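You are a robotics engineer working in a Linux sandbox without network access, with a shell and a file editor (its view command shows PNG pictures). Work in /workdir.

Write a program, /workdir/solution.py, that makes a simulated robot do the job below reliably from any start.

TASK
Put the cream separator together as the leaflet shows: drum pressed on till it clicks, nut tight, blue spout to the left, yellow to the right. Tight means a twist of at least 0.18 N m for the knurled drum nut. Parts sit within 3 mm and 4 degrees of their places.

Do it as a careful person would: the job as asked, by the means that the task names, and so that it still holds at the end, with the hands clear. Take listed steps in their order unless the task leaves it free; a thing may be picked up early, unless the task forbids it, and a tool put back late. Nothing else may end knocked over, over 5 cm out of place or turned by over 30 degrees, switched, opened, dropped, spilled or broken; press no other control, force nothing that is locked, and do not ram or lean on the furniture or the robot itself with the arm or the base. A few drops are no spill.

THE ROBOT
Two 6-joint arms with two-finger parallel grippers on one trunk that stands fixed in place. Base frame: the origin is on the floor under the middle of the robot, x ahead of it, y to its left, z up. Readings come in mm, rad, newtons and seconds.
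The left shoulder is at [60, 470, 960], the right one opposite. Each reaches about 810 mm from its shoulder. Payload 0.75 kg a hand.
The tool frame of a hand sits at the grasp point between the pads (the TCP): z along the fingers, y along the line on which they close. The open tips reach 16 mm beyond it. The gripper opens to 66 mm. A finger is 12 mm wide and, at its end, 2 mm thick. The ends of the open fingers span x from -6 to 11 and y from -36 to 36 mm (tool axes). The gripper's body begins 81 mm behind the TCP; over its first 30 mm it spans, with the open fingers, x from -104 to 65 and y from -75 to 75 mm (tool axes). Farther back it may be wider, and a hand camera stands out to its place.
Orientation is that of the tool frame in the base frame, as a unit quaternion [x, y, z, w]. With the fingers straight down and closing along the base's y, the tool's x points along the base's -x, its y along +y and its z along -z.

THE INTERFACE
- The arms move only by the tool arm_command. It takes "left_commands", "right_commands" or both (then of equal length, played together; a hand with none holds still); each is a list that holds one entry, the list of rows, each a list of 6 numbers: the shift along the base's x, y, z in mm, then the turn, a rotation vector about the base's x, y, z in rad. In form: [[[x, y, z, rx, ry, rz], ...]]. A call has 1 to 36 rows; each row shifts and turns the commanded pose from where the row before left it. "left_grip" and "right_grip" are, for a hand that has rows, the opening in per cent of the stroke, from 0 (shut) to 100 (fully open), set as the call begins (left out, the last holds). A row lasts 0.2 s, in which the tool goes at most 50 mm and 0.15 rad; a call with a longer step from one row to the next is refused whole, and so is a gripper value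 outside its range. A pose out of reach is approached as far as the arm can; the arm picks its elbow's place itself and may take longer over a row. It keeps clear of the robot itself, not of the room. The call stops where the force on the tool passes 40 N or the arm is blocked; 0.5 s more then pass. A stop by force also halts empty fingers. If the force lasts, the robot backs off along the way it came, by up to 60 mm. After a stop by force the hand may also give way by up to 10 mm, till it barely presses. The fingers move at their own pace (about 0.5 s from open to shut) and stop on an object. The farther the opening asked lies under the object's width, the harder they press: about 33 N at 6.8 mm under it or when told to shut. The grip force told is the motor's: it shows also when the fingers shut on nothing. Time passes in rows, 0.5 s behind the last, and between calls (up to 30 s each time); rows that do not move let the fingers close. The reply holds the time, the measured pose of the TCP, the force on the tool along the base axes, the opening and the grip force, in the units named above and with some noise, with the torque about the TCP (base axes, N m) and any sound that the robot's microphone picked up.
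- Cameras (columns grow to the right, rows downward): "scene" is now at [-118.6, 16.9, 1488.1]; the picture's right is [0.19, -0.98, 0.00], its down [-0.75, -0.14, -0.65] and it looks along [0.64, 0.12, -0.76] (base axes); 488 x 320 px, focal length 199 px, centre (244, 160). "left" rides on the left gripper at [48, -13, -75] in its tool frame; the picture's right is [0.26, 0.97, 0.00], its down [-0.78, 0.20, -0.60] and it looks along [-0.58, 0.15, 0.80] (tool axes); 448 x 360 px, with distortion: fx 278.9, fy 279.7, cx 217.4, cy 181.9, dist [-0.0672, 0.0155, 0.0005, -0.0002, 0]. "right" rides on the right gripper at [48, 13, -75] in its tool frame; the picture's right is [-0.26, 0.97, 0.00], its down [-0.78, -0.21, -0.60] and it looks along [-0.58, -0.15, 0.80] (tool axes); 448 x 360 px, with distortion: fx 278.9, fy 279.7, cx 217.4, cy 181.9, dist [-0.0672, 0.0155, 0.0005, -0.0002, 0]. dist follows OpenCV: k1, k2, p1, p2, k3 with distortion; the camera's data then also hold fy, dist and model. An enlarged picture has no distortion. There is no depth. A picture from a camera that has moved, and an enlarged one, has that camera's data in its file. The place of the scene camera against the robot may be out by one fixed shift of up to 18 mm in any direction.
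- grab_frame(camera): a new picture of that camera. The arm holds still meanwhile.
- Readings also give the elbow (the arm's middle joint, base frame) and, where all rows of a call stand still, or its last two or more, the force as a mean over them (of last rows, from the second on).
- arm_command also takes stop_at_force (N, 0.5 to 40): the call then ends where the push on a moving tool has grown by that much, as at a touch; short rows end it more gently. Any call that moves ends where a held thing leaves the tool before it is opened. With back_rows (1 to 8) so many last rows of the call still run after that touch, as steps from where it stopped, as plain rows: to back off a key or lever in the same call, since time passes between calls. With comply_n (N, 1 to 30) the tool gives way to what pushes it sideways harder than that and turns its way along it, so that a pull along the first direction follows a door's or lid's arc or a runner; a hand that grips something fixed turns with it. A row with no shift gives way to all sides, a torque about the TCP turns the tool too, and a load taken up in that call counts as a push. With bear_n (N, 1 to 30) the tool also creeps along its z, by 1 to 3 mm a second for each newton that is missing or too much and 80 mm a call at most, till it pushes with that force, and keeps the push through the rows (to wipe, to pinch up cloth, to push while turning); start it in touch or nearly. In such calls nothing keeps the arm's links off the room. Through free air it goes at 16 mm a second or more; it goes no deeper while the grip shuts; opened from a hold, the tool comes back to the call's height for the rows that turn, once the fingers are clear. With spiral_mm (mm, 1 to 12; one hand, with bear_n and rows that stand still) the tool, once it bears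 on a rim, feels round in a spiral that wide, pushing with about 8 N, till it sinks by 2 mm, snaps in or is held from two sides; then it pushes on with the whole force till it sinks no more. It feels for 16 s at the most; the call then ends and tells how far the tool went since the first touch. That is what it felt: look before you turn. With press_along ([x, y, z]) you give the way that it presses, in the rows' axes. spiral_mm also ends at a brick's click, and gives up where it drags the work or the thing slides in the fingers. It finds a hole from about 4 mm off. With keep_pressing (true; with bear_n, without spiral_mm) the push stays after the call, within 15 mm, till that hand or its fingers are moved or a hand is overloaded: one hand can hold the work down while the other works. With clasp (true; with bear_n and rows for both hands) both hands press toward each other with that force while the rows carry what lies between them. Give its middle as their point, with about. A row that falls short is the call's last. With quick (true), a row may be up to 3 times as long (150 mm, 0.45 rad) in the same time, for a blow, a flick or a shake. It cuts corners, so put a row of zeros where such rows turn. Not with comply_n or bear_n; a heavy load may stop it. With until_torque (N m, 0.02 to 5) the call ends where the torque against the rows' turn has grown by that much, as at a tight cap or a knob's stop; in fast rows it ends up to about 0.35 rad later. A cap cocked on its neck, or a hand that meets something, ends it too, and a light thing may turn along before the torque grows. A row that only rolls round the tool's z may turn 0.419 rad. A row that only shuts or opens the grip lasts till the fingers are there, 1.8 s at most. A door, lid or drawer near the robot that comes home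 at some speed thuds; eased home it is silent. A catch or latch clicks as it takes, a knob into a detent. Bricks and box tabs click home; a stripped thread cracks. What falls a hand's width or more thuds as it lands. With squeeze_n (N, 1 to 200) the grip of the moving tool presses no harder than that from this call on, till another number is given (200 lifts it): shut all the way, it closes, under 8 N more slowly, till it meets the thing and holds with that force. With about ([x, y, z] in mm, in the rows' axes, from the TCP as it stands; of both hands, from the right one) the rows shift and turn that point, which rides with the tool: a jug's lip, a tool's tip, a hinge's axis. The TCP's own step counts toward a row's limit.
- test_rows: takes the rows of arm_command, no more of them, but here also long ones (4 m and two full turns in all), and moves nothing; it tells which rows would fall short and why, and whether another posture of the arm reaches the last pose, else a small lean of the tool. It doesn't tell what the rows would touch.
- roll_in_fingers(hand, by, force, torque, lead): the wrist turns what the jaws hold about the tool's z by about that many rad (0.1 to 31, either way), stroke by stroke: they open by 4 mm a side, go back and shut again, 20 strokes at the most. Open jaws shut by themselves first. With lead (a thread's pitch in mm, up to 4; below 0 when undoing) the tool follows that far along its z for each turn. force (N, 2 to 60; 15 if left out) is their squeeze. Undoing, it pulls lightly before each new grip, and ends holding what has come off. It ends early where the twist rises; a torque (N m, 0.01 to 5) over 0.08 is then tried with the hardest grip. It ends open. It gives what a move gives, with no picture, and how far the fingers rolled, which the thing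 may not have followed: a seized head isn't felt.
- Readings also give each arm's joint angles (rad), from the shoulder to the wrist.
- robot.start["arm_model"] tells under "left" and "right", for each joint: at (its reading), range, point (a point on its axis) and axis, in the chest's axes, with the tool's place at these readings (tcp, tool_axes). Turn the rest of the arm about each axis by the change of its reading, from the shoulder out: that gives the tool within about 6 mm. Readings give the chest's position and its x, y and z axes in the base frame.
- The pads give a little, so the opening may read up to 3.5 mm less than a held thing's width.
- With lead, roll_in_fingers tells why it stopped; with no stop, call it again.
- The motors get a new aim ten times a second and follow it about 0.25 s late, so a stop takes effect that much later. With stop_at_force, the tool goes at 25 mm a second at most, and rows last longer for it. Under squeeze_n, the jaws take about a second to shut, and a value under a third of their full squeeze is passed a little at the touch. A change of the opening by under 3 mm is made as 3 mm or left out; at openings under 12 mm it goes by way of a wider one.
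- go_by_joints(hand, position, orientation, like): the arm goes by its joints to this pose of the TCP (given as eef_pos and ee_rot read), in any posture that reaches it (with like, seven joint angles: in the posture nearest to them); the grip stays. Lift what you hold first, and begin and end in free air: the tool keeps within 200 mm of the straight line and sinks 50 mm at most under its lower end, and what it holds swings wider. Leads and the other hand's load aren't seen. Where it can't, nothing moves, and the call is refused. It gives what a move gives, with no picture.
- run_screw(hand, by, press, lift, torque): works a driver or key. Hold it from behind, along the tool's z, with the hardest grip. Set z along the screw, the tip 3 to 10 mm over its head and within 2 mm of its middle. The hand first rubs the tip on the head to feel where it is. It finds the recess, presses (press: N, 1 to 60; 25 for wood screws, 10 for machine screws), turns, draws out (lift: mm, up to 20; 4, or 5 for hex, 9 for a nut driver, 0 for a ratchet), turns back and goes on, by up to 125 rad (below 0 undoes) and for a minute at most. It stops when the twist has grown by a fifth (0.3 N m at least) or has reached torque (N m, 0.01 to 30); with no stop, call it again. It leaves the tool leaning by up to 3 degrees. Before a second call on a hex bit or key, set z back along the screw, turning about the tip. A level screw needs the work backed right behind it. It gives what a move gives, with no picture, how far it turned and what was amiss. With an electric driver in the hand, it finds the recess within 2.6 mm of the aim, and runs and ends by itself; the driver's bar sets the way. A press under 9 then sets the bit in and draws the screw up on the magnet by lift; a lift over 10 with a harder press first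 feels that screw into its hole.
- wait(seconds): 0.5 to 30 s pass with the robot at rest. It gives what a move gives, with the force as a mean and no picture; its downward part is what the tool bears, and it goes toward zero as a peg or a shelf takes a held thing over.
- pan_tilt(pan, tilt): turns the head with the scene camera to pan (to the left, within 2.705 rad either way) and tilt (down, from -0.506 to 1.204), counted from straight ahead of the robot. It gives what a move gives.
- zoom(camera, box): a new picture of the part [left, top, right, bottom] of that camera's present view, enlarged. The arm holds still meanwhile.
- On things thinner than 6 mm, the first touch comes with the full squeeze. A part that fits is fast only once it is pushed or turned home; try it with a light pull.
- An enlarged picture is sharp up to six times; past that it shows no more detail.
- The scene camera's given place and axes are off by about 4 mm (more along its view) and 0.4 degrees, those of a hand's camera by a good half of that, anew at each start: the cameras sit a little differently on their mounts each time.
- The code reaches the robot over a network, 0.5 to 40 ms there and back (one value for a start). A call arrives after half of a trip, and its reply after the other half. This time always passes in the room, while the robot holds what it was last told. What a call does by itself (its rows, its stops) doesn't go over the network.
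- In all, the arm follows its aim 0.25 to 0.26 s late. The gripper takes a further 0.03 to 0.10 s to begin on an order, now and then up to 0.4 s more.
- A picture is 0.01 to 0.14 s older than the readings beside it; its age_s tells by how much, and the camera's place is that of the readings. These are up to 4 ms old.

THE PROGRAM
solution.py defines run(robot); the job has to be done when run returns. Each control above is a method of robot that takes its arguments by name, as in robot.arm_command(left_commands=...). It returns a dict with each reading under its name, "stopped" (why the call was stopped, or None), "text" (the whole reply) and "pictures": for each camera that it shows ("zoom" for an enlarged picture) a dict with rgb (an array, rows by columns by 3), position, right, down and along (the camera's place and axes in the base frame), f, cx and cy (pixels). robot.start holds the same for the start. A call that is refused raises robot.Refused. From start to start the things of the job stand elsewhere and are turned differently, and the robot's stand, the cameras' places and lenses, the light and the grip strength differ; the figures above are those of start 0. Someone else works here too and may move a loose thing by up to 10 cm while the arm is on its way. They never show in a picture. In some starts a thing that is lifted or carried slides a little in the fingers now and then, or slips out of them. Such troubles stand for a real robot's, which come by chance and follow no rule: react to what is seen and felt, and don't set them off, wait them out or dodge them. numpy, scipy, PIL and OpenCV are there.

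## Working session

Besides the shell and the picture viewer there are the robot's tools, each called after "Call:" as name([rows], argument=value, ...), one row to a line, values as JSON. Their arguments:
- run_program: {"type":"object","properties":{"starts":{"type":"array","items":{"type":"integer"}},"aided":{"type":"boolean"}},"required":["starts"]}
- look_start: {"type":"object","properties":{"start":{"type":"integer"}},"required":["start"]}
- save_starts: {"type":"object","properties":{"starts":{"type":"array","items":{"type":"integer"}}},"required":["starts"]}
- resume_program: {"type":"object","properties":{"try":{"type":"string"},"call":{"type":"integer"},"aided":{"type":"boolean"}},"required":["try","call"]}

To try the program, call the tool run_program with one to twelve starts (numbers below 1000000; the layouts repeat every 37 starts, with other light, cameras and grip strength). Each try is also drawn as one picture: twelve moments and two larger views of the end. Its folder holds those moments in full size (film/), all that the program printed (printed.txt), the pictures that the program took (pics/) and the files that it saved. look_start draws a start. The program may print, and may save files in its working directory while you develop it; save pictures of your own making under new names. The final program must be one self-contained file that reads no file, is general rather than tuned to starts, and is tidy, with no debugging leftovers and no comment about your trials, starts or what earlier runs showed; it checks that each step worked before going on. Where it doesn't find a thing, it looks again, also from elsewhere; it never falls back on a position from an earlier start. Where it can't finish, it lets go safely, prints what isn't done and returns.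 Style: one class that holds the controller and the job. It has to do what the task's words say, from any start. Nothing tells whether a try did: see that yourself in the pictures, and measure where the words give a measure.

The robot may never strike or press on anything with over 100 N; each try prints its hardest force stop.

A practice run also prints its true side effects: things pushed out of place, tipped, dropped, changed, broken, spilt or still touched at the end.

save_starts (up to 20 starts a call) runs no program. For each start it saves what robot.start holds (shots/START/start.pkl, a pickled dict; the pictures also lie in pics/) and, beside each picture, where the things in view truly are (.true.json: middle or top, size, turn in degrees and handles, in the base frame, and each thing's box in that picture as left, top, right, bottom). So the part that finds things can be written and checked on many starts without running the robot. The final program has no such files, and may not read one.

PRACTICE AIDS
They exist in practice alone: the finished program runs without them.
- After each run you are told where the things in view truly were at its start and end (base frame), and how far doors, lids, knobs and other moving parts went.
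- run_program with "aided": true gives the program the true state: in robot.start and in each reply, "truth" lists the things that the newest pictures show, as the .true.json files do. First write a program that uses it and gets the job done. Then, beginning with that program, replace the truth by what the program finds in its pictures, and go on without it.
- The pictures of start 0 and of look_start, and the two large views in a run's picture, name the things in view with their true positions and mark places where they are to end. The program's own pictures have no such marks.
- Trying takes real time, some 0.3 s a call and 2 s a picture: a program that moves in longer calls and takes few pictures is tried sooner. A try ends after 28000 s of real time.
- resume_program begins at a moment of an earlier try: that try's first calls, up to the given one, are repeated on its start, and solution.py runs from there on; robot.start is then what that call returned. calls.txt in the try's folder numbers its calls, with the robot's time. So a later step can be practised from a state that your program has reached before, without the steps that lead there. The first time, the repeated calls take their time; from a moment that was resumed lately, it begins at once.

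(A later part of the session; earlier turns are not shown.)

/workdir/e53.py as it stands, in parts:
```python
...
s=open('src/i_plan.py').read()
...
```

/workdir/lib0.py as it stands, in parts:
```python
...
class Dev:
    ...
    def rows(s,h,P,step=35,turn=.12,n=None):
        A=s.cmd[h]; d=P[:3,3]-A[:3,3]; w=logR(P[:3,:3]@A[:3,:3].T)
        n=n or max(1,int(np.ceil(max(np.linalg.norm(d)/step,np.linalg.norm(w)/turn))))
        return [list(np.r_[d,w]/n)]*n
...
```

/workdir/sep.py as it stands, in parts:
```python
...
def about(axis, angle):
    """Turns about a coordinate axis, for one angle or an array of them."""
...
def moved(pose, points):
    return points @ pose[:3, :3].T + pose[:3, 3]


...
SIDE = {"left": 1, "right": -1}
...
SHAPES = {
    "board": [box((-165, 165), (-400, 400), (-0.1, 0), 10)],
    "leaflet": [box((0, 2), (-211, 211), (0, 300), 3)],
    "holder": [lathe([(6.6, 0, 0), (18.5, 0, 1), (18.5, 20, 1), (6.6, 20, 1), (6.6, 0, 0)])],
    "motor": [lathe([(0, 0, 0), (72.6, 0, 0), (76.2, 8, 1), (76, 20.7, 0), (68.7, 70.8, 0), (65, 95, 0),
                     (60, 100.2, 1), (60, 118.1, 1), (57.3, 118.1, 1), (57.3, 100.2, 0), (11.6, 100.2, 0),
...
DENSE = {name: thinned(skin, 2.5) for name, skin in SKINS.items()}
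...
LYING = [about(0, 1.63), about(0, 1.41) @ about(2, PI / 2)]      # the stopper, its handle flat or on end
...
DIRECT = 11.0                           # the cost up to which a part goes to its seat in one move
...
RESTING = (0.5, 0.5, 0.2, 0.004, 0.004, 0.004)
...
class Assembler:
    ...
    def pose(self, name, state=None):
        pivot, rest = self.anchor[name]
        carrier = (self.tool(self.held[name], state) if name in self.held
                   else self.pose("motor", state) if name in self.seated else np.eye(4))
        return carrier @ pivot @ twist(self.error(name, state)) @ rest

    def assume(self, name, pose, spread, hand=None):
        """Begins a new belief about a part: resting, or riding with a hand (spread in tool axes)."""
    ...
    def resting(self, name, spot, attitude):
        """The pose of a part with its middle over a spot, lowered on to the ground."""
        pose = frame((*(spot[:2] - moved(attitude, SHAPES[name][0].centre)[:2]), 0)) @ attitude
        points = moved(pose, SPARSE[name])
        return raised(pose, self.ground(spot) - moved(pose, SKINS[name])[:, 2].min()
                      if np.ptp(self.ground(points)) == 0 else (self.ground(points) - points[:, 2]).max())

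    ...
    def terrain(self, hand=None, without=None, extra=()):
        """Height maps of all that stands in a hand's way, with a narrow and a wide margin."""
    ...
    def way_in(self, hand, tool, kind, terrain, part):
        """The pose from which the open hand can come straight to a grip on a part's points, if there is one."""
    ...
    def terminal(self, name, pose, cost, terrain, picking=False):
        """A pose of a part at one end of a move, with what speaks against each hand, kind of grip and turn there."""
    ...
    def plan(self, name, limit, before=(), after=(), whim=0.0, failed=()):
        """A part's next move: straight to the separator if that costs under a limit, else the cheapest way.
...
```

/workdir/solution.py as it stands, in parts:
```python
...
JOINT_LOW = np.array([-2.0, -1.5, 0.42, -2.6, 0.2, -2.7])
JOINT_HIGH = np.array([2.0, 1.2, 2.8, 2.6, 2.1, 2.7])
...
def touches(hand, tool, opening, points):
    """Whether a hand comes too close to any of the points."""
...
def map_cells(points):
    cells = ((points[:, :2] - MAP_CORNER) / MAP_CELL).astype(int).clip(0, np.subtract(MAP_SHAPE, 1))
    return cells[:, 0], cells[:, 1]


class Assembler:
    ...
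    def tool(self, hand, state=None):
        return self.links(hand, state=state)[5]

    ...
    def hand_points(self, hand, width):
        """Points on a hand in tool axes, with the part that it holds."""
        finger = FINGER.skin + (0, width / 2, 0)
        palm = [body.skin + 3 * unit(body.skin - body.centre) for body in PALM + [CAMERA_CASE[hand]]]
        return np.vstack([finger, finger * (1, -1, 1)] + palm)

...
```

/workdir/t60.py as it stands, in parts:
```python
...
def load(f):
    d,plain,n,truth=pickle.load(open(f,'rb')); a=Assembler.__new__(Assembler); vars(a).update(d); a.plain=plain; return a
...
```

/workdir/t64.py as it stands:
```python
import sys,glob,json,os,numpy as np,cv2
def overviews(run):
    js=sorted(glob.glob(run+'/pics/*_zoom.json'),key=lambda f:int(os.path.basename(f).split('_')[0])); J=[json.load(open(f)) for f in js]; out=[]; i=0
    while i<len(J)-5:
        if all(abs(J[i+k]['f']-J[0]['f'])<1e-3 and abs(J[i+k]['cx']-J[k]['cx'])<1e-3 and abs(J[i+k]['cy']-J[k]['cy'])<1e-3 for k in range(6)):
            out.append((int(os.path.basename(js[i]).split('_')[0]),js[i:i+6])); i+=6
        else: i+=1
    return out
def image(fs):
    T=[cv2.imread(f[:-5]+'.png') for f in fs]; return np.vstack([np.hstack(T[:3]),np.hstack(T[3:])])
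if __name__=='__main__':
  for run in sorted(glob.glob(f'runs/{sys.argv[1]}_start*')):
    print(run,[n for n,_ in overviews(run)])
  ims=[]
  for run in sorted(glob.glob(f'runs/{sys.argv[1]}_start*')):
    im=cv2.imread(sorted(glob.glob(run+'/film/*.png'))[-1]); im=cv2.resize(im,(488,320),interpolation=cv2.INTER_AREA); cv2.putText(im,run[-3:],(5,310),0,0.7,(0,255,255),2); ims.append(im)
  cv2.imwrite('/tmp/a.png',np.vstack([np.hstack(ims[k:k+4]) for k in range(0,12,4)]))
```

```bash
cd /workdir && sed -n 1532,1857p solution.py; sed -n 2000,2060p solution.py
```

```text
    # ------------------------------------------------------------ handling parts

    def tool_for(self, name, pose):
        """The tool pose that brings a held part to a pose."""
        return pose @ inv(self.pose(name)) @ self.tool(self.held[name])

    def misfit(self, name, pose):
        """How far a part is from a pose: sideways and upward in mm, leaning and turned in degrees."""
        between = inv(pose) @ self.pose(name)
        turn = abs(yaw(between))
        if name not in SPOUTS:
            turn = min(turn, PI - turn) if name == "stopper" and name in self.seated else 0
        return np.array([norm(between[:2, 3]), abs(between[2, 3]), np.degrees(lean(between)), np.degrees(turn)])

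    def holds(self, move):
        return max(move.kind.width - 4.5, 0.9) < self.now[move.hand + "_gripper_width"] < move.kind.width + 3

    def way_out(self, move, tool):
        part = moved(self.pose(move.name), DENSE[move.name]) if move.name in self.anchor else np.zeros((1, 3))
        return self.way_in(move.hand, tool, move.kind, self.terrain(without=move.name), part)

    def withdraw(self, move):
        """Draws the open hand back from a part."""
        tool = self.tool(move.hand)
        ways = [self.way_out(move, tool)] + [frame(35 * unit(upward * UP - tool[:3, 2])) @ tool
                                             for upward in (100, 3, 0.6, 0)]
        if not any(way is not None and self.slide(move.hand, way) for way in ways):
            self.park(move.hand)

    def approach(self, move):
        """Brings the open hand to the planned grip, by sight; fails if the part isn't where it was."""
        name, hand = move.name, move.hand
        self.park(OTHER[hand])
        outside = self.way_out(move, move.start @ move.tool)
        if outside is None or not self.travel(hand, self.solve(hand, outside), move.kind.opening):
            return False
        outside = inv(move.start) @ outside
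        for share in (0.65, 1.0):
            if not self.look(name, [hand], RESTING, NUDGED, MISJUDGED, whole=name == "stopper"):
                self.forget(name)
                return False
            if (self.misfit(name, move.start)[[0, 3]] > (9, 12)).any():
                return False
            self.slide(hand, self.pose(name) @ outside @ twist(share * untwist(inv(outside) @ move.tool)))
        self.look(name, [hand], RESTING)
        return self.settle(hand, self.pose(name) @ move.tool)

    def take(self, move):
        """Grips a part; tells whether the hand holds it."""
        name, hand = move.name, move.hand
        self.handled.add(name)
        for _ in range(2):
            if self.grip(hand, 0, squeeze_n=SQUEEZES.get(name, FIRM_GRIP)) < move.kind.width + 3:
                break
        if not self.holds(move):
            return False
        self.assume(name, self.tool(hand) @ inv(move.hold), GRIPPED, hand)
        move.start = self.pose(name)
        if move.kind.wall:
            self.loosen_turn(name, move.hold[:3, 3], 0.04)
        return True

    def sidestep(self, move):
        """The shortest level shift that takes a gripped part out from under a spout or the bowl, if it is there."""
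        def roofed(shift, margin):
            return any((heights[map_cells(points + shift + margin * way)] > points[:, 2] + 25).any() for way in ways)

        hand, tool, ways = move.hand, self.tool(move.hand), TURNS[::2, :3, 0]
        points = np.vstack([moved(move.start, SPARSE[move.name]), moved(tool, self.hand_points(hand, move.kind.width))])
        heights = self.terrain(hand, move.name).narrow
        if not roofed(0, 1):
            return None
        others = cKDTree(np.vstack([moved(self.pose(name), DENSE[name]) for name in self.anchor
                                    if name not in (move.name, "board")]))
        for distance, way in itertools.product(range(10, 110, 10), ways):
            stops = [points + share * distance * way + 3 * UP for share in (0.25, 0.5, 0.75, 1)]
            if not roofed(distance * way, 7) and self.line(hand, tool, frame(distance * way) @ tool) and all(
                    others.query(stop)[0].min() > 4 and (stop[:, 2] > self.ground(stop)).all() for stop in stops):
                return frame(distance * way)
        return None

    def lift(self, move):
        """Lifts a gripped part clear; tells whether it came along."""
        aside = self.sidestep(move)
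        if aside is not None:
            tool, move.start = raised(self.tool(move.hand), 3), aside @ move.start
            self.settle(move.hand, tool, 2.0, 1.5)
            self.settle(move.hand, aside @ tool, 2.0, 2.5)
        rise = self.hover_height(move.name, move.start, self.terrain(without=move.name))
        self.slide(move.hand, raised(self.tool(move.hand), rise))
        return self.holds(move) and self.look(move.name, [move.hand], HELD, SLIPPED, SLID)

    def sight(self, move, *spreads):
        """Measures a part near its goal; on the separator, together with the parts that are on already."""
        more = self.stack_pictures(["scene", OTHER[move.hand]]) if move.final else []
        return self.look(move.name, ["scene", *SIDE] if move.watched else ["scene", move.hand], *spreads,
                         around=moved(move.goal, SPARSE[move.name]), more=more)

    def check(self, move):
        """Measures a held part against its goal; tells whether the hand still has it."""
        return self.holds(move) and self.sight(move, HELD, SLIPPED, SLID)

    def target(self, move):
        """The goal of a move, which on the separator follows what was last seen of that."""
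        if move.final:
            move.goal[:2, 3] = self.seat(move.name)[:2, 3]
        return move.goal

    def align(self, move, height, near):
        """Brings the held part to within some mm of the line over its goal, by sight."""
        for _ in range(4):
            tool = self.tool_for(move.name, raised(self.target(move), height))
            if move.name == "stopper" and self.line(move.hand, self.tool(move.hand), tool) is None:
                move.goal = turned_like(move.goal, self.pose(move.name))        # it has swivelled in the grip
            hand = moved(self.tool_for(move.name, move.goal), self.hand_points(move.hand, move.kind.width))
            if (hand[:, 2] < self.ground(hand) - 3).any():
                return False
            self.settle(move.hand, self.tool_for(move.name, raised(move.goal, height)), near, 2.5)
            if not self.check(move):
                return False
            misfit = self.misfit(move.name, raised(self.target(move), height)) / (near + 0.3, 4, 1.8, 1.5)
            if misfit.max() < 1:
                break
        return misfit.max() < 2.5

    def bring(self, move):
        """Carries a held part to just over its goal."""
        name, hand = move.name, move.hand
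        rise = self.hover_height(name, move.goal, self.terrain(without=name))
        for _ in range(2):
            if self.travel(hand, self.solve(hand, self.tool_for(name, raised(move.goal, rise)))):
                break
            if not self.holds(move):
                return False
        else:
            return False
        if move.watched:
            self.watch(OTHER[hand], name)
        if not move.final:
            return self.align(move, rise, 4.0)
        if name == "stopper":
            self.look("bowl", ["scene", *SIDE], RESTING, NUDGED)
        return rise < GATES[name] + 13 or self.align(move, rise, 2.0)

    def gap(self, move):
        """How far a held part is over its goal."""
        return self.pose(move.name)[2, 3] - move.goal[2, 3]

    def lower(self, move):
        """Lowers a held part gently on to its goal; tells whether it got there, or into its tight fit."""
        loose = move.name in (*WIDE, "float")
        for push in (0, 3) if move.name == "float" else (2, 6) if loose else (4, 9):
            self.slide(move.hand, self.tool_for(move.name, self.target(move)), 5.0, push=push, learn=False)
            if not self.check(move):
                return False
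            if self.gap(move) < (TIGHT_FITS.get(move.name, 2.0) if move.final and not loose else 3.2):
                return True
        return False

    def press(self, move):
        """Pushes a held part into its tight fit, harder and harder, until it clicks or is seen to be home."""
        name, hand, offset = move.name, move.hand, np.zeros(3)
        for push in range(12, 62, 6):
            before, tool = self.gap(move), self.tool_for(name, self.target(move))
            self.slide(hand, frame(offset) @ tool, push=push, learn=False)
            offset[:2] += 0.7 * (tool - self.tool(hand))[:2, 3]
            hardest = self.now["stopped"] or self.now[hand + "_contact_force"][2] > 34
            if name == "drum":
                home = self.clicks > 0
            else:
                home = self.check(move) and self.gap(move) < 2.0 and (hardest or self.gap(move) > before - 0.8)
            if home or hardest or not self.holds(move):
                break
        return home

    def off_axis(self, name):
        """How far a part is from the motor's axis. The float counts from the chamber's, which answers for both."""
        parts = (name, "float") if name == "chamber" and "float" in self.seated else (name,)
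        axis = self.pose("chamber" if name == "float" else "motor")
        return max(((self.pose(part) - axis)[:2, 3] for part in parts), key=norm)

    def nested_under(self, name):
        """The parts that a seated one draws along, once their play is used up."""
        if name == "float":
            return []
        return [lower for lower in WIDE if SEATS[lower] < SEATS[name] and lower in self.seated]

    def shift(self, move, place):
        """Moves a held part sideways in its seat."""
        pose = raised(move.goal, self.gap(move) / 2)
        pose[:2, 3] = place
        self.settle(move.hand, self.tool_for(move.name, pose), 0.7, 2.5)

    def ease(self, move):
        """Puts a held part in line with its goal, without pushing it down."""
        return self.slide(move.hand, self.tool_for(move.name, raised(move.goal, self.gap(move))), learn=False)

    def finish(self, move):
        """Presses a lowered part home if it fits tightly, takes the push off and centres it and those under it."""
        home = move.name not in TIGHT_FITS or self.press(move)
        self.ease(move)
        for lower in self.nested_under(move.name):
            for limit in (2.3, 1.5, 1.5, 1.5, 1.5):
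                if norm(self.off_axis(lower)) < limit or not self.holds(move):
                    break
                self.shift(move, self.pose(move.name)[:2, 3] - self.off_axis(lower))
                self.check(move)
        self.shift(move, self.target(move)[:2, 3])
        return home

    def insert(self, move):
        """Fits a held part into its seat, lifting it and aiming anew if it jams."""
        self.clicks = 0
        for attempt in range(3):
            if attempt:
                self.slide(move.hand, raised(self.tool(move.hand), 8))
            if not self.align(move, GATES[move.name] + 5, 0.8):
                break
            if self.lower(move):
                return self.finish(move)
            if not self.holds(move):
                break
        return False

    def entered(self, name):
        """Whether a part stands in its seat or is on the way down into it."""
        limits = (4, TIGHT_FITS[name] + 3, 5) if name in TIGHT_FITS else (4, *FIT[1:3])
        return self.covered(name) or (self.misfit(name, self.rest(name))[:3] < limits).all()

    def sits(self, name, leeway):
        """Whether a part stands well in its seat, with the stack within a leeway of the motor's axis."""
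        return ((self.misfit(name, self.rest(name)) < FIT).all() and norm(self.off_axis(name)) < leeway
                and all(norm(self.off_axis(lower)) < max(leeway, 2.6) for lower in self.nested_under(name)))

    def put_back(self, move):
        """Returns a held part to where it was taken."""
        name, hand = move.name, move.hand
        move.goal, move.final = move.start, False
        rise = self.hover_height(name, move.goal, self.terrain(without=name))
        for tool in (self.tool_for(name, move.goal), move.goal @ move.hold):
            if self.holds(move) and self.travel(hand, self.solve(hand, raised(tool, rise))):
                self.slide(hand, tool, 5.0, push=3, learn=False)
                self.slide(hand, self.tool(hand), learn=False)
                return

    def release(self, move):
        """Lets go of whatever the hand grips, and draws it back."""
        name, hand, opening = move.name, move.hand, move.kind.opening
        if name in self.held and self.holds(move):
            self.assume(name, self.pose(name), RELEASED)
            self.loosen_turn(name, np.zeros(3), 0.0 if name in ROUND else 0.02)
        else:
            self.forget(name)
        for _ in range(3):
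            if self.grip(hand, opening, squeeze_n=FIRM_GRIP) > opening - 4:
                break
            self.grip(hand, 0, squeeze_n=SQUEEZES.get(name, FIRM_GRIP))     # the fingertips are caught under a rim
            self.settle(hand, raised(self.tool(hand), 3.5), 2.0, 1.0)
        self.withdraw(move)

    def transfer(self, move):
        """Carries out a planned move; whether or not that works, the hand ends empty."""
        name = move.name
        if not self.approach(move):
            return False
        self.move = move
        if move.final and self.entered(name):
            if name in ROUND:
                move.goal = turned_like(move.goal, move.start)
            self.watch(OTHER[move.hand], name)
            done = self.take(move) and self.check(move) and self.ease(move) and self.finish(move)
        elif self.take(move):
            done = self.lift(move) and self.bring(move) and (self.insert(move) if move.final else self.lower(move))
        else:
            done = move.final = False
        if not done and name in self.held and self.holds(move) and not self.entered(name):
            self.put_back(move)
        self.release(move)
        self.move = None
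        return self.follow_up(move) and done

    def follow_up(self, move):
        """Measures a part that has left the hand; one that isn't seen where it was let go counts as lost."""
        if move.name in self.anchor and self.sight(move, RESTING, NUDGED):
            return True
        self.forget(move.name)
        return False

    def put_on(self, name):
        """Sets a part on the separator, by way of the board if it has to be taken anew."""
        limit, failed, leeway = DIRECT, [], OFF_AXIS.get(name, 2.0)
        for _ in range(14):
            self.take_stock()
            move = self.plan(name, limit, whim=2.0 * len(failed), failed=failed) if name in self.anchor else None
            if move is None and name in self.anchor and self.sits(name, 3.0):
                return self.count_as_seated(name)
            if move is None and self.search_for(name, self.overview()):
                move = self.plan(name, limit)
            if move is None:
                raise Stuck(f"no hand can bring the {name} to its place" if name in self.anchor
                            else f"the {name} was not found")
            if not self.transfer(move):
                failed.append(move.hand)
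            elif not move.final:
                limit, failed = move.cost + 5, []
            elif self.sits(name, leeway):
                return self.count_as_seated(name)
            else:
                leeway += 0.4
        raise Stuck(f"the {name} could not be seated")

    def free_stopper(self):
        """Moves the stopper aside if the finished stack would bar the way to it, or come near to doing so."""
        self.take_stock()
        if "stopper" in self.anchor:
            stack = [moved(self.seat(name), DENSE[name]) for name in list(SEATS)[len(self.seated):-1]]
            widened = [points + 8 * way for points in stack for way in TURNS[::9, :3, 0]]
            late = self.plan("stopper", DIRECT, widened, stack)
            if late is None or late.cost > DIRECT + 6:
                early = self.plan("stopper", 0, (), stack)
                if early and (late is None or early.cost + 6 < late.cost):
                    self.transfer(early)

    # ------------------------------------------------------------ the nut


    def inspect(self, leeway):
        """Measures the outside of the stack from all sides; gives the parts that aren't well in their places."""
        for hand, name in zip(SIDE, SPOUTS):
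            self.watch(hand, name)
        more = self.stack_pictures(["scene", *SIDE])
        seen = {name: self.look(name, ["scene", *SIDE], RESTING, NUDGED, NUDGED, more=more, whole=name in SPOUTS)
                for name in (*WIDE, "stopper")}
        return [name for name in seen if not (seen[name] and self.sits(name, leeway))]

    def readjust(self, name, whim):
        """Takes a part of the finished stack and moves it back, with those that ride on it."""
        move = self.plan(name, np.inf, whim=whim)
        if move:
            riders = {rider: inv(self.pose(name)) @ self.pose(rider) for rider in STACK[STACK.index(name):]}
            self.transfer(move)
            pose = self.pose(name) if name in self.anchor else move.start
            for rider, relative in riders.items():
                self.count_as_seated(rider, pose @ relative)

    def put_right(self):
        """Moves back what has shifted or turned in the finished stack, from the bottom up."""
        for attempt in range(7):
            faulty = self.inspect(2.0 + 0.12 * attempt)
            if not faulty or attempt == 6:
                break
            self.readjust("bowl" if faulty[0] == "chamber" else faulty[0], attempt / 2)
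        for name in faulty:
            if (self.misfit(name, self.seat(name)) > (3, 3, 4, 4)).any() or norm(self.off_axis(name)) > 3:
                raise Stuck(f"the {name} has shifted from its place")

    def report(self):
        shift = max(norm(self.off_axis(name)) for name in STACK)
        turn = max(self.misfit(name, self.seat(name))[2:].max() for name in STACK)
        print(f"The separator is put together. The nut held {self.nut_twist:.2f} N m, and the stacked parts "
              f"are seen within {shift:.1f} mm and {turn:.1f} degrees of their places.")

    def run(self):
        try:
            self.survey()
            for name in SEATS:
                if name in ("drum", "blue spout"):
                    self.free_stopper()
                self.put_on(name)
                if name == "nut":
                    self.tighten()
                    heading = self.motor_heading()
                    self.facing = heading - np.clip(heading / 2, -0.03, 0.03)
            self.put_right()
            self.report()
        except (Stuck, self.robot.Refused) as trouble:
            print(f"Not done: {trouble}. Still loose: {', '.join(n for n in SEATS if n not in self.seated) or 'none'}.")
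            if self.move:
                if self.move.name in self.held:
                    self.put_back(self.move)
                self.release(self.move)
        self.park_both()


def run(robot):
    Assembler(robot).run()
```

```bash
cd /workdir && cat > t71.py <<'EOF'
from t60 import *
import sep
a=load('runs/048_start208/ck_sto902.pkl')
M=a.pose('motor')[:3,3]; print('motor',M,'seated',a.seated,'holder',a.pose('holder')[:3,3]-M, 'anchors',list(a.anchor))
print(SHAPES['stopper'][0].centre, DENSE['stopper'].min(0),DENSE['stopper'].max(0))
H=a.pose('holder')[:3,3]
for n in ('blue spout','bowl','holder'):
    p=moved(a.pose(n),DENSE[n])-M; print(n,p.min(0),p.max(0))
EOF
python t71.py; tail -5 runs/052_start319/calls.txt; grep -n "def resting" -A8 solution.py; sed -n 136,158p solution.py
```

```text
motor [494.9 -15.9 758. ] seated ['drum', 'cone', 'cover', 'nut', 'blue spout', 'yellow spout', 'chamber', 'float', 'bowl'] holder [ 39.  146.8   0. ] anchors ['motor', 'board', 'holder', 'leaflet', 'stopper', 'drum', 'cone', 'cover', 'nut', 'blue spout', 'yellow spout', 'chamber', 'float', 'bowl']
[ 0.   0.  43.4] [-21.7 -10.    0. ] [ 21.7   9.9 104.2]
blue spout [-60.3 -59.9 112. ] [ 59.7 140.4 144.3]
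bowl [-91.5 -92.3 200. ] [ 92.2  91.4 284.3]
holder [ 20.5 128.4   0. ] [ 57.5 165.3  20. ]
932 1043.7 s zoom
933 1043.7 s zoom
934 1049.6 s arm_command
935 1049.7 s grab_frame
936 1060.8 s arm_command
799:    def resting(self, name, spot, attitude):
800-        """The pose of a part with its middle over a spot, lowered on to the ground."""
801-        pose = frame((*(spot[:2] - moved(attitude, SHAPES[name][0].centre)[:2]), 0)) @ attitude
802-        points = moved(pose, SPARSE[name])
803-        return raised(pose, self.ground(spot) - moved(pose, SKINS[name])[:, 2].min()
804-                      if np.ptp(self.ground(points)) == 0 else (self.ground(points) - points[:, 2]).max())
805-
806-    def sunk(self, name, state=None):
807-        """How deep a part would reach into the ground where it is believed to be."""
def weight_torques(links):
    masses = ((0.8, 1, (153, 0, 0)), (0.9, 2, (180, 0, 0)), (0.7, 5, (-8, 0, -115)))
    return sum(joint_torques(links, moved(links[k], np.array(centre)), -9.81 * mass * UP, k + 1)
               for mass, k, centre in masses)


def bearing(hand, pose):
    """The heading from a hand's shoulder to a pose."""
    return np.arctan2(*(pose[:2, 3] - SHOULDERS[hand][:2])[::-1])


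def within_range(q, slack=0.0):
    return ((q > JOINT_LOW - slack) & (q < JOINT_HIGH + slack)).all(-1)


def strain(q):
    """How awkward postures are; infinite beyond the joints' ranges."""
    stretch = (q[..., 1] - 1.1) / 0.05, (0.95 - q[..., 2]) / 0.3, (0.56 - q[..., 2]) / 0.06, (0.6 - q[..., 4]) / 0.3
    cost = (np.maximum(0, stretch) ** 2).sum(0) + 0.5 * q[..., 3] ** 2 + 0.15 * q[..., 5] ** 2
    return np.where(within_range(q), cost, np.inf)


# ---------------------------------------------------------------- shapes
```

```bash
cd /workdir && python - <<'EOF'
from t64 import *
o=overviews('runs/052_start319'); im=image(o[-1][1]); print(im.shape); cv2.imwrite('/tmp/b.png',im)
EOF
```

```text
(640, 1464, 3)
```

View /tmp/b.png

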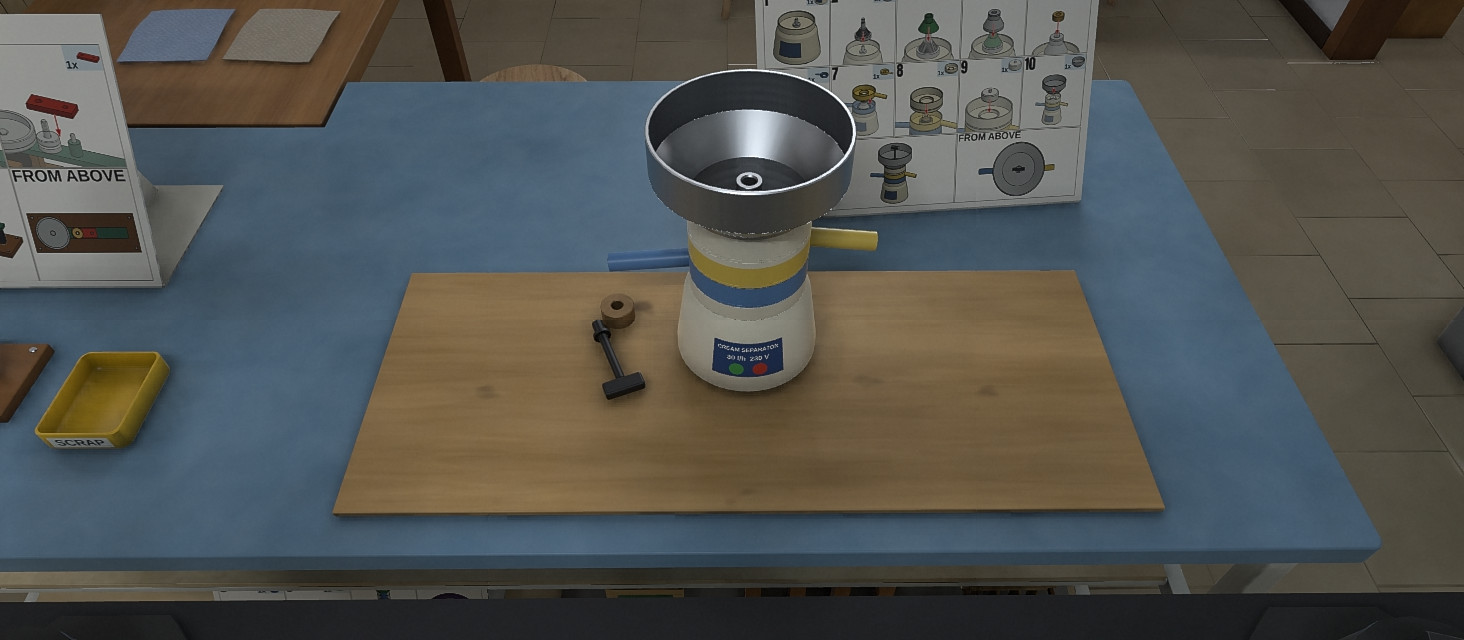

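```bash
cd /workdir && cat > t71.py <<'EOF'
from t60 import *
import sep
def state(rel=(-26,146),head=23,f='runs/048_start208/ck_sto902.pkl',k=0):
    a=load(f); M=a.pose('motor')[:3,3]
    att=LYING[k]; z=att[:3,2]; att=about(2,np.radians(head+180)-np.arctan2(z[1],z[0]))@att
    mid=att[:3,:3]@(np.array([0,0,52.])-SHAPES['stopper'][0].centre)
    P=a.resting('stopper',M+np.r_[rel,0]-mid,att); a.assume('stopper',P,RESTING); return a
if __name__=='__main__':
  a=state(); M=a.pose('motor')[:3,3]; P=a.pose('stopper'); print('tip',P[:3,3]-M,'handle',moved(P,np.array([0,0,96.]))-M)
  t=time.time(); m=a.plan('stopper',DIRECT); print(m and (m.cost,m.final,m.hand),time.time()-t)
  ter=a.terrain(without='stopper'); s=a.terminal('stopper',P,0,ter,True)
  idx=np.argwhere(s.costs<np.inf); print(len(idx))
  t=time.time(); ok=[]
  for g in map(tuple,idx):
    if a.way_in(list(SIDE)[g[0]],s.tools[g[1:]],s.kinds[g[1]],ter,moved(P,DENSE['stopper'])) is not None: ok.append(g)
  print(len(ok),time.time()-t)
  for g in sorted(ok,key=lambda g:s.costs[g])[:40]:
    k=s.kinds[g[1]]; print(g,'cost %.1f'%s.costs[g],'w',k.width,'place',k.tools[g[2]][:3,3],'z(part)',k.tools[g[2]][:3,2].round(2),'z',s.tools[g[1:]][:3,2].round(2))
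EOF
python t71.py
```

```text
tip [ 21.8 166.3  12. ] handle [-66.4 128.8   6.3]
None 2.9841506481170654
330
0 0.1012718677520752
```

```bash
cd /workdir && cat > t72.py <<'EOF'
from t71 import *
from collections import Counter
a=state(); M=a.pose('motor')[:3,3]; P=a.pose('stopper')
ter=a.terrain(without='stopper'); s=a.terminal('stopper',P,0,ter,True); part=moved(P,DENSE['stopper'])
C=Counter(); rows=[]
for g in map(tuple,np.argwhere(s.costs<np.inf)):
    hand=list(SIDE)[g[0]]; k=s.kinds[g[1]]; tool=s.tools[g[1:]]
    pts=moved(tool,a.hand_points(hand,k.opening)); h=ter.narrow[map_cells(pts)]; d=h-pts[:,2]
    low=h<M[2]+3
    gr=d[low].max(); st=(d[~low]>0).sum(); to=touches(hand,tool,k.opening,part)
    why=('G' if gr>0 else '')+('S' if st else '')+('T' if to else '')
    C[hand,k.width,why]+=1
    if gr<1.5 and not to: rows.append((st,hand,k.width,'%.1f'%gr,k.tools[g[2]][:3,3].round(0),tool[:3,2].round(2),(pts[(d>0)&~low].mean(0)-M).round(0) if st else None,round(s.costs[g],1)))
print(C)
np.set_printoptions(precision=2)
for r in sorted(rows,key=lambda r:r[0])[:30]: print(r)
print(JOINT_LOW,JOINT_HIGH)
EOF
python t72.py; sed -n 83,127p solution.py; sed -n 203,264p solution.py
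```

```text
Counter({('left', 9, 'GS'): 100, ('left', 44, 'GS'): 55, ('left', 9, 'G'): 54, ('left', 44, 'G'): 44, ('left', 9, 'S'): 38, ('right', 44, 'GS'): 21, ('right', 44, 'G'): 11, ('left', 44, 'S'): 7})
(np.int64(12), 'left', 44, '0.4', array([  0.,   7., 107.]), array([ 0.63,  0.27, -0.73]), array([-73.,  56.,  70.]), np.float64(1.6))
(np.int64(12), 'right', 44, '0.4', array([  0.,   7., 107.]), array([ 0.63,  0.27, -0.73]), array([-73.,  56.,  70.]), np.float64(2.9))
(np.int64(14), 'left', 9, '0.7', array([-3., 12., 74.]), array([ 0.15, -0.22, -0.96]), array([-32.,  87., 117.]), np.float64(3.3))
(np.int64(15), 'left', 9, '1.2', array([-3., 12., 75.]), array([ 0.27, -0.16, -0.95]), array([-42.,  82., 115.]), np.float64(3.0))
(np.int64(19), 'left', 9, '1.2', array([-2.,  9., 61.]), array([ 0.59,  0.01, -0.81]), array([-54.,  74., 103.]), np.float64(2.9))
(np.int64(19), 'left', 9, '0.6', array([-3., 11., 59.]), array([ 0.39, -0.11, -0.92]), array([-38.,  83., 114.]), np.float64(2.9))
(np.int64(22), 'left', 9, '0.9', array([-3., 10., 60.]), array([ 0.49, -0.05, -0.87]), array([-47.,  79., 109.]), np.float64(2.9))
(np.int64(48), 'left', 44, '0.3', array([  0.,   8., 106.]), array([ 0.57,  0.24, -0.78]), array([-71.,  58.,  75.]), np.float64(1.5))
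(np.int64(84), 'left', 9, '0.1', array([-3., 12., 57.]), array([ 0.27, -0.16, -0.95]), array([-14., 126.,  89.]), np.float64(3.1))
(np.int64(89), 'left', 44, '0.1', array([  0.,   9., 105.]), array([ 0.51,  0.22, -0.83]), array([-69.,  59.,  79.]), np.float64(1.5))
(np.int64(95), 'left', 9, '-2.3', array([ 0.,  8., 62.]), array([ 0.6 ,  0.26, -0.76]), array([-61.,  54.,  83.]), np.float64(2.8))
(np.int64(98), 'left', 9, '0.7', array([-3., 12., 72.]), array([ 0.03, -0.26, -0.96]), array([-11., 124., 102.]), np.float64(3.5))
(np.int64(103), 'left', 9, '0.3', array([-2.,  8., 44.]), array([ 0.68,  0.07, -0.73]), array([-22., 116.,  50.]), np.float64(3.0))
(np.int64(108), 'left', 9, '-2.5', array([ 0.,  9., 61.]), array([ 0.51,  0.22, -0.83]), array([-53.,  59.,  91.]), np.float64(2.8))
(np.int64(110), 'left', 9, '1.3', array([ 0.,  5., 59.]), array([ 0.51,  0.22, -0.83]), array([-50.,  62.,  86.]), np.float64(2.3))
(np.int64(112), 'left', 9, '-2.1', array([ 0., 11., 77.]), array([ 0.29,  0.12, -0.95]), array([-48.,  62., 103.]), np.float64(2.9))
(np.int64(117), 'left', 9, '1.3', array([ 0.,  6., 58.]), array([ 0.4 ,  0.17, -0.9 ]), array([-42.,  65.,  94.]), np.float64(2.4))
(np.int64(118), 'left', 9, '0.2', array([-2.,  9., 43.]), array([ 0.59,  0.01, -0.81]), array([-17., 121.,  52.]), np.float64(2.9))
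(np.int64(120), 'left', 9, '-2.5', array([ 0., 12., 75.]), array([ 0.17,  0.07, -0.98]), array([-38.,  67., 107.]), np.float64(3.0))
(np.int64(120), 'left', 9, '-2.8', array([ 0., 10., 60.]), array([ 0.4 ,  0.17, -0.9 ]), array([-43.,  65.,  99.]), np.float64(2.9))
(np.int64(135), 'left', 44, '-0.1', array([  0.,  10., 104.]), array([ 0.44,  0.19, -0.88]), array([-66.,  61.,  81.]), np.float64(1.5))
(np.int64(157), 'left', 9, '-0.1', array([-3., 10., 42.]), array([ 0.49, -0.05, -0.87]), array([-13., 126.,  58.]), np.float64(2.9))
(np.int64(171), 'left', 9, '-0.4', array([-3., 12., 56.]), array([ 0.15, -0.22, -0.96]), array([ -7., 129.,  88.]), np.float64(3.3))
(np.int64(172), 'left', 9, '-3.1', array([ 0., 11., 59.]), array([ 0.29,  0.12, -0.95]), array([-26.,  83.,  94.]), np.float64(2.9))
(np.int64(181), 'left', 9, '1.2', array([-3., 12., 47.]), array([-0.44, -0.41, -0.8 ]), array([ -1., 135.,  64.]), np.float64(4.7))
(np.int64(185), 'left', 44, '-0.3', array([  0.,  11., 104.]), array([ 0.37,  0.16, -0.92]), array([-62.,  62.,  84.]), np.float64(1.6))
(np.int64(198), 'left', 9, '1.2', array([-3., 13., 70.]), array([-0.09, -0.31, -0.95]), array([ -4., 128.,  99.]), np.float64(3.7))
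(np.int64(206), 'left', 9, '-3.1', array([ 0., 12., 74.]), array([ 0.05,  0.02, -1.  ]), array([-19.,  91., 103.]), np.float64(3.2))
(np.int64(207), 'left', 9, '1.1', array([ 0.,  7., 57.]), array([ 0.29,  0.12, -0.95]), array([-23.,  89.,  86.]), np.float64(2.4))
(np.int64(207), 'left', 9, '1.0', array([-3., 12., 49.]), array([-0.33, -0.38, -0.86]), array([ -1., 134.,  74.]), np.float64(4.1))
[-2.   -1.5   0.42 -2.6   0.2  -2.7 ] [2.  1.2 2.8 2.6 2.1 2.7]
def tool_pointing(heading, tilt):
    """The tool turned to a heading and tilted outward from straight down, closing level."""
    return about(2, heading) @ about(1, PI - tilt)


# ---------------------------------------------------------------- the arms

SHOULDERS = {"left": (60, 470, 960), "right": (60, -470, 960)}
OTHER = {"left": "right", "right": "left"}
SIDE = {"left": 1, "right": -1}
UPPER_ARM, FOREARM, WRIST_TO_TCP, ELBOW_BEND = 305.9, 300.0, 199.7, 0.1964
FLANGE = frame((WRIST_TO_TCP, 0, 0), (0, PI / 2, 0))
JOINT_AXES = (2, 1, 1, 0, 1, 2)
JOINT_LOW = np.array([-2.0, -1.5, 0.42, -2.6, 0.2, -2.7])
JOINT_HIGH = np.array([2.0, 1.2, 2.8, 2.6, 2.1, 2.7])
JOINT_GIVE = np.array([2.8, 2.8, 2.8, 12, 10, 10]) / 1000      # rad per N m
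JOINT_PLAY = np.array([4.3, 4, 7, 2.5, 2, 4.5]) / 1000         # rad that friction holds back
STROKE = 66.0
TRUNK_FRONT, TRUNK_TOP = 190.0, 850.0


def link_frames(q):
    """The frames of the six links in the shoulder's axes; the last is the tool's."""
    waist = about(2, q[0])
    upper = waist @ about(1, q[1] + ELBOW_BEND - PI / 2)
    fore = upper @ frame((UPPER_ARM, 0, 0), (0, q[2] - ELBOW_BEND, 0))
    roll = fore @ frame((FOREARM, 0, 0), (q[3], 0, 0))
    pitch = roll @ about(1, q[4])
    return [waist, upper, fore, roll, pitch, pitch @ about(0, q[5]) @ FLANGE]


def joint_angles(tool):
    """Joint angles for tool poses in the shoulder's axes; out of reach gives a straight elbow."""
    wrist = tool[..., :3, 3] - WRIST_TO_TCP * tool[..., :3, 2]
    span = norm(wrist, axis=-1)
    rise = np.arcsin(wrist[..., 2] / span)
    waist = np.arctan2(wrist[..., 1], wrist[..., 0])
    inner, outer = (np.arccos(np.clip((a * a + span ** 2 - b * b) / (2 * a * span), -1, 1))
                    for a, b in ((UPPER_ARM, FOREARM), (FOREARM, UPPER_ARM)))
    rest = about(1, rise - outer) @ about(2, -waist) @ tool @ inv(FLANGE)
    return np.stack([waist, PI / 2 - ELBOW_BEND - rise - inner, inner + outer + ELBOW_BEND,
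                     np.arctan2(rest[..., 1, 0], -rest[..., 2, 0]),
                     np.arccos(np.clip(rest[..., 0, 0], -1, 1)),
                     np.arctan2(rest[..., 0, 1], rest[..., 0, 2])], -1)

def tray(hole, length):
    """A spout: a ring-shaped tray with a tube."""
    return [lathe([(hole, 6.5, 0), (54.5, 0, 0), (54.5, 6.3, 0), (60, 6.3, 1), (60, 32.1, 1), (57.1, 32.1, 1),
                   (57.1, 9.5, 0), (hole + 3.3, 9.5, 0), (hole + 3.3, 22.2, 1), (hole, 22.2, 1), (hole, 6.5, 1)]),
            tube(length)]


TABLE, BOARD_THICKNESS = 750.0, 8.0
BOARD_HALF = np.array([165.0, 400.0])
SHAPES = {
    "board": [box((-165, 165), (-400, 400), (-0.1, 0), 10)],
    "leaflet": [box((0, 2), (-211, 211), (0, 300), 3)],
    "holder": [lathe([(6.6, 0, 0), (18.5, 0, 1), (18.5, 20, 1), (6.6, 20, 1), (6.6, 0, 0)])],
    "motor": [lathe([(0, 0, 0), (72.6, 0, 0), (76.2, 8, 1), (76, 20.7, 0), (68.7, 70.8, 0), (65, 95, 0),
                     (60, 100.2, 1), (60, 118.1, 1), (57.3, 118.1, 1), (57.3, 100.2, 0), (11.6, 100.2, 0),
                     (11.6, 106.5, 1), (5, 106.5, 0), (5, 123, 0), (3.8, 124.5, 1), (0, 124.5, 0)])],
    "drum": [lathe([(0, 0, 0), (28.8, 0, 1), (28.8, 12, 1), (25, 12, 0), (11.2, 34, 1), (7, 34, 0),
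                    (7, 56, 1), (5.1, 56, 0), (5.1, 69, 1), (0, 69, 0)])],
    "cone": [lathe([(24, 0, 0), (25.9, 0, 1), (13.8, 20, 0), (10.7, 20, 0), (10.7, 34, 1), (7.5, 34, 1),
                    (7.5, 18, 0), (24, 0, 0)])],
    "cover": [lathe([(27, 0, 0), (29.1, 0, 1), (29.1, 7.6, 1), (17.6, 28.2, 1), (17.6, 43, 0), (16.6, 44.1, 1),
                     (7.5, 44.1, 1), (7.5, 28, 0), (27, 0, 0)])],
    "nut": [lathe([(6.3, 0, 0), (14.4, 0, 1), (14.4, 10.9, 0), (13.7, 12, 1), (6.3, 12, 1), (6.3, 0, 0)])],
    "blue spout": tray(31.7, 79.5),
    "yellow spout": tray(21.8, 64.8),
    "chamber": [lathe([(0, 0, 0), (54.5, 0, 0), (54.5, 6.5, 0), (60, 6.5, 1), (60, 42.1, 1), (57.1, 42.1, 1),
                       (57.1, 12, 0), (26.3, 12, 0), (26.3, 24, 1), (23.5, 24, 1), (23.5, 16, 0), (0, 16, 0)])],
    "float": [lathe([(0, 0, 0), (19.6, 0, 0), (21.6, 2, 1), (21.6, 16, 1), (19.6, 18.1, 1), (3.9, 18.1, 0),
                     (3.9, 22, 0), (3, 23.1, 1), (0, 23.1, 0)])],
    "bowl": [lathe([(0, 0, 0), (54.7, 0, 1), (54.7, 6.5, 0), (57.1, 6.5, 0), (91.8, 42.1, 1), (91.8, 84, 1),
                    (88.1, 84, 1), (88.1, 42.8, 1), (57, 10.2, 1), (11.8, 10.2, 0), (11.8, 26.3, 1), (7.8, 26.3, 1),
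                    (7.8, 8, 0), (0, 8, 0)])],
    "stopper": [lathe([(0, 0, 0), (5.7, 0, 1), (5.7, 18.5, 0), (10, 18.5, 1), (10, 22.3, 1), (4.85, 22.3, 0),
                       (4.85, 86.8, 0), (0, 86.8, 0)]), box((-21.7, 21.7), (-5.8, 5.8), (86.8, 104.2), rounding=2.5)],
}

SKINS = {name: np.vstack([body.skin for body in bodies]) for name, bodies in SHAPES.items()}
SPARSE = {name: thinned(skin, 5) for name, skin in SKINS.items()}
DENSE = {name: thinned(skin, 2.5) for name, skin in SKINS.items()}
ROUND = [name for name, bodies in SHAPES.items() if len(bodies) == 1 and bodies[0].planes is None]

# The hand in tool axes. A finger's pad lies at y = 0.
FINGER = block((16, -1, 8, 0, 2), (0, -6, 11, 0, 8), (-20, -15, 16, 0, 17), (-50, -35, 26, 0, 27),
               (-78, -30, 32, 0, 29), step=4)
FINGER_UNDERSIDE = np.array([10.0, 0, 5])
PAD = block((16, -1, 8, 0, 0.1), (0, -6, 11, 0, 0.1), (-5, -8, 12, 0, 0.1), step=1).skin
PALM = [block((-100, -20, 15, -76, 76), (-76, -20, 15, -76, 76), step=6),
        box((-38, 33), (-35, 35), (-100, -76), 6), box((-40, 18), (-28, 28), (-140, -100), 6),
        box((-112, -40), (-25, 25), (-140, -93), 6), box((-35, 35), (-35, 35), (-215, -140), 8)]
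CAMERA_CASE = {"left": box((33, 65), (-24, -3), (-93, -73), 5), "right": box((33, 65), (3, 24), (-93, -73), 5)}
CAMERA_MOUNT = {"left": ((48, -13, -75), (-0.58, 0.15, 0.8)), "right": ((48, 13, -75), (-0.58, -0.15, 0.8))}
ARM_LINK = box((-40, 320), (-40, 40), (-40, 40), 12)


def touches(hand, tool, opening, points):
    """Whether a hand comes too close to any of the points."""
    local = moved(inv(tool), points)
    beside = np.c_[local[:, 0], abs(local[:, 1]) - opening / 2, local[:, 2]]
    tests = [(FINGER, beside, 2.0)] + [(body, local, 5.0) for body in PALM + [CAMERA_CASE[hand]]]
    return any((body.planes[:, :3] @ spots.T + body.planes[:, 3:]).max(0).min() < margin
               for body, spots, margin in tests)
```

```bash
cd /workdir && cat ed.py build.py && ls src old && cat dev.py | head -80 && cat mkfull.py
```

```text
import glob
def sub(a,b,fn=None):
    hits=[f for f in ([fn] if fn else sorted(glob.glob('/workdir/src/*.py'))) if a in open(f).read()]
    assert len(hits)==1,(hits,a[:80]); s=open(hits[0]).read(); assert s.count(a)==1,(s.count(a),a[:80]); open(hits[0],'w').write(s.replace(a,b))
import glob
def build():
    s=''.join(open(f).read() for f in sorted(glob.glob('/workdir/src/*.py')))
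    open('/workdir/sep.py','w').write(s)
if __name__=='__main__': build()
old:
arm0.py
arm1.py
cams0.pkl
carve.py
fr.py
fr2.py
fr3.py
hull.npy
src_035
src_036
src_040
src_042
src_043
src_044
src_045
src_046
src_047
src_048
src_051
src_2004
src_2100
tab.py

src:
a_head.py
b_shapes.py
c_pictures.py
d_consts.py
e_state.py
f_fit.py
g_find.py
h_motion.py
i_plan.py
j_look.py
k_job.py
"""dev wrapper: logging, overlays, checkpoints"""
import sys,os,time,pickle,traceback; sys.path.insert(0,'/workdir')
import numpy as np,cv2
from PIL import Image
import sep
from sep import *
np.set_printoptions(precision=2,suppress=True,linewidth=220)
NAMES={'separator motor':'motor','separator drum':'drum','dividing cone':'cone','drum cover':'cover','knurled drum nut':'nut','skim milk spout':'blue spout','cream spout':'yellow spout','float chamber':'chamber','milk float':'float','separator bowl':'bowl','milk stopper':'stopper','dairy board':'board'}
LOG=open('log.txt','w') if os.path.basename(os.getcwd())!='workdir' else sys.stdout
def log(*a): print(*a,file=LOG,flush=True)
class Spy:
    def __init__(s,robot,n=0): s.r=robot; s.n=n; s.start=robot.start; s.Refused=robot.Refused; s.truth={}; s.rec=[]; s.note(robot.start)
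    def note(s,r):
        for t in r.get('truth') or []:
            if t['name'] in NAMES: s.truth[NAMES[t['name']]]=t
    def __getattr__(s,k):
        f=getattr(s.r,k)
        def g(**kw):
            s.n+=1; t=time.time(); r=f(**kw); s.note(r); r['real']=time.time()-t
            s.rec.append((s.n,k,kw,{a:b for a,b in r.items() if a not in('pictures','truth','arm_model')}))
            extra=[l for l in r['text'].split('\n') if not l.startswith(('t:','left_','right_','chest','head')) and 'joints allow' not in l and not l.startswith('stops so far')] if k not in('zoom','grab_frame') else []
            if r.get('stopped') or extra: log(f'   !{s.n} {k}',r.get('stopped'),' | '.join(extra)[:300])
            return r
        return g
def ov(a,pic,views):
    im=pic.rgb.copy(); sc=1 if im.shape[1]>600 else 2
    im=cv2.resize(im,None,fx=sc,fy=sc,interpolation=cv2.INTER_CUBIC)
    for v in views:
        if v.pic is pic:
            for p in (a.traced(v,a.state)[0]+.5)*sc-.5: cv2.circle(im,tuple(np.round(p*16).astype(int)),14,(0,255,0) if v.quality>MATCHED else (255,0,0),-1,cv2.LINE_AA,4)
    return im
def fmt(u): return '[%.1f %.1f %.1f|%.1f %.1f %.1f]'%(*u[:3],*np.degrees(u[3:]))
class Dev(Assembler):
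    quiet=0; shots=0
    def rel(s,n):
        P=s.pose(n); M=s.pose('motor'); a=P[:3,2]
        return '(%.1f %.1f %.1f tilt %.1f %.1f%s)'%(*(P-M)[:3,3],np.degrees(np.arcsin(a[0])),np.degrees(np.arcsin(a[1])),'' if n in ROUND else ' yaw %.1f'%np.degrees(np.arctan2(P[1,0],P[0,0])))
    def err(s,n):
        T=s.robot.truth
        if n not in T or 'motor' not in T: return ''
        L=SKINS[n]; c=moved(s.pose(n),(L.max(0)+L.min(0))/2); o=np.array([*T['motor']['centre'][:2],758])-s.pose('motor')[:3,3]
        return 'err%s tt%s'%((c+o-T[n]['centre']).round(1),T[n]['tilt'])
    def match(s,pics,name):
        pre=pickle.dumps(s.pack()); s._v=[]; q=super().match(pics,name); n=s.robot.n; tag=f'{n:04d}'
        while os.path.exists(f'ov/{tag}.pkl'): tag+='b'
        os.makedirs('ov',exist_ok=True); pickle.dump((pre,[{**{k:getattr(p,k) for k in('camera','given','rgb','bend','focal','centre')}} for p in pics],name),open(f'ov/{tag}.pkl','wb'))
        for p in pics: Image.fromarray(ov(s,p,s._v)).save(f'ov/{tag}_{p.camera}.jpg',quality=88)
        log(f' {tag} match {name} q'+'/'.join('%.2f'%x for x in q),' '.join(p.camera[0].upper()+':'+','.join(f'{v.name[:3]}{v.quality*100:.0f}'+(f'/{len(v.points)}' if v.name==name else '') for v in s._v if v.pic is p and (v.name==name or v.quality<.5)) for p in pics),s.rel(name) if name in s.anchor else '',s.err(name) if name in s.anchor else '')
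        return q
    def fit(s,pics,names):
        s._v=super().fit(pics,names); return s._v
    def find(s,name,*a,**k):
        t=time.time(); e=super().find(name,*a,**k); log(f' {s.robot.n} find {name} {e:.1f} {time.time()-t:.0f}s',s.rel(name) if e and 'motor' in s.anchor else '',s.err(name) if e and 'motor' in s.anchor else ''); return e
    def drive(s,hand,path,*a,**k):
        r=super().drive(hand,path,*a,**k); want=s.links(hand,path[-1])[5]; T=s.tool(hand)
        log(f'  {s.robot.n} drive {hand[0]} {len(path)}{"" if r else " FAILED"} miss',fmt(np.r_[(T-want)[:3,3],untwist(T@inv(want))[3:]]),'F',np.round(s.now[hand+'_contact_force']).astype(int),'w%.1f'%s.now[hand+'_gripper_width'],k or ''); return r
    def grip(s,hand,opening,**k):
        w=super().grip(hand,opening,**k); log(f'  {s.robot.n} grip {hand[0]} {opening:.0f} -> {w} f{s.now[hand+"_grasp_force"]}'); return w
    def route(s,*a,**k):
        t=time.time(); r=super().route(*a,**k)
        if r is None or time.time()-t>2: log('  route',a[0],r is not None,'%.1fs'%(time.time()-t))
        return r
    def plan(s,name,*a,**k):
        t=time.time(); m=super().plan(name,*a,**k)
        if m is None: log('PLAN',name,None)
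        else:
            T=s.pose(name)@m.tool if name in s.anchor else m.tool; G=m.goal@m.hold; f=lambda T:np.degrees(np.arccos(-T[2,2]))
            log(f'PLAN {name} {m.hand} w{m.kind.width:.0f} tilt {f(T):.0f}->{f(G):.0f} final {m.final} cost {m.cost:.1f} {time.time()-t:.1f}s')
        return m
    def transfer(s,m):
        s.checkpoint(m.name[:3]+str(s.robot.n)); r=super().transfer(m); log('TRANSFER',m.name,r,s.misfit(m.name,s.rest(m.name)) if m.name in s.anchor and m.final else ''); tr(s,m.name); return r
    def motor_heading(s):
        r=super().motor_heading(); log('HEADING %.1f'%np.degrees(r)); tr(s,'nut'); return r
    def turn_nut(s,st,*a):
        r=super().turn_nut(st,*a); T=s.robot.truth
        o=OTHER[st.hand]; log('STROKE',a,r,'h%.1f'%(s.pose('nut')-s.pose('motor'))[2,3],*([f"rel {(T['nut']['yaw']-T['motor']['yaw'])%360:.0f} z{T['nut']['centre'][2]:.0f} motor {T['motor']['centre'][:2]} {T['motor']['yaw']:.0f}"] if 'nut' in T and 'motor' in T else []),'helper',np.round(s.now[o+'_contact_force']).astype(int),(s.tool(o)-s.pose('motor'))[:3,3].round(1)); return r
    def inspect(s,l):
        r=super().inspect(l); log('INSPECT',r); est(s); return r
    def put_right(s): s.checkpoint('right'); return super().put_right()
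    def tighten(s): s.checkpoint('tighten'); return super().tighten()
"""solution.py = sep.py with the logging wrapper appended (development only)"""
d=open('dev.py').read().replace("import sep\nfrom sep import *\n","").replace("; sys.path.insert(0,'/workdir')","")
open('solution.py','w').write(open('sep.py').read()+'\n\n'+d+"\ndef run(robot): guarded(start(robot),lambda a:a.run())\n")
```

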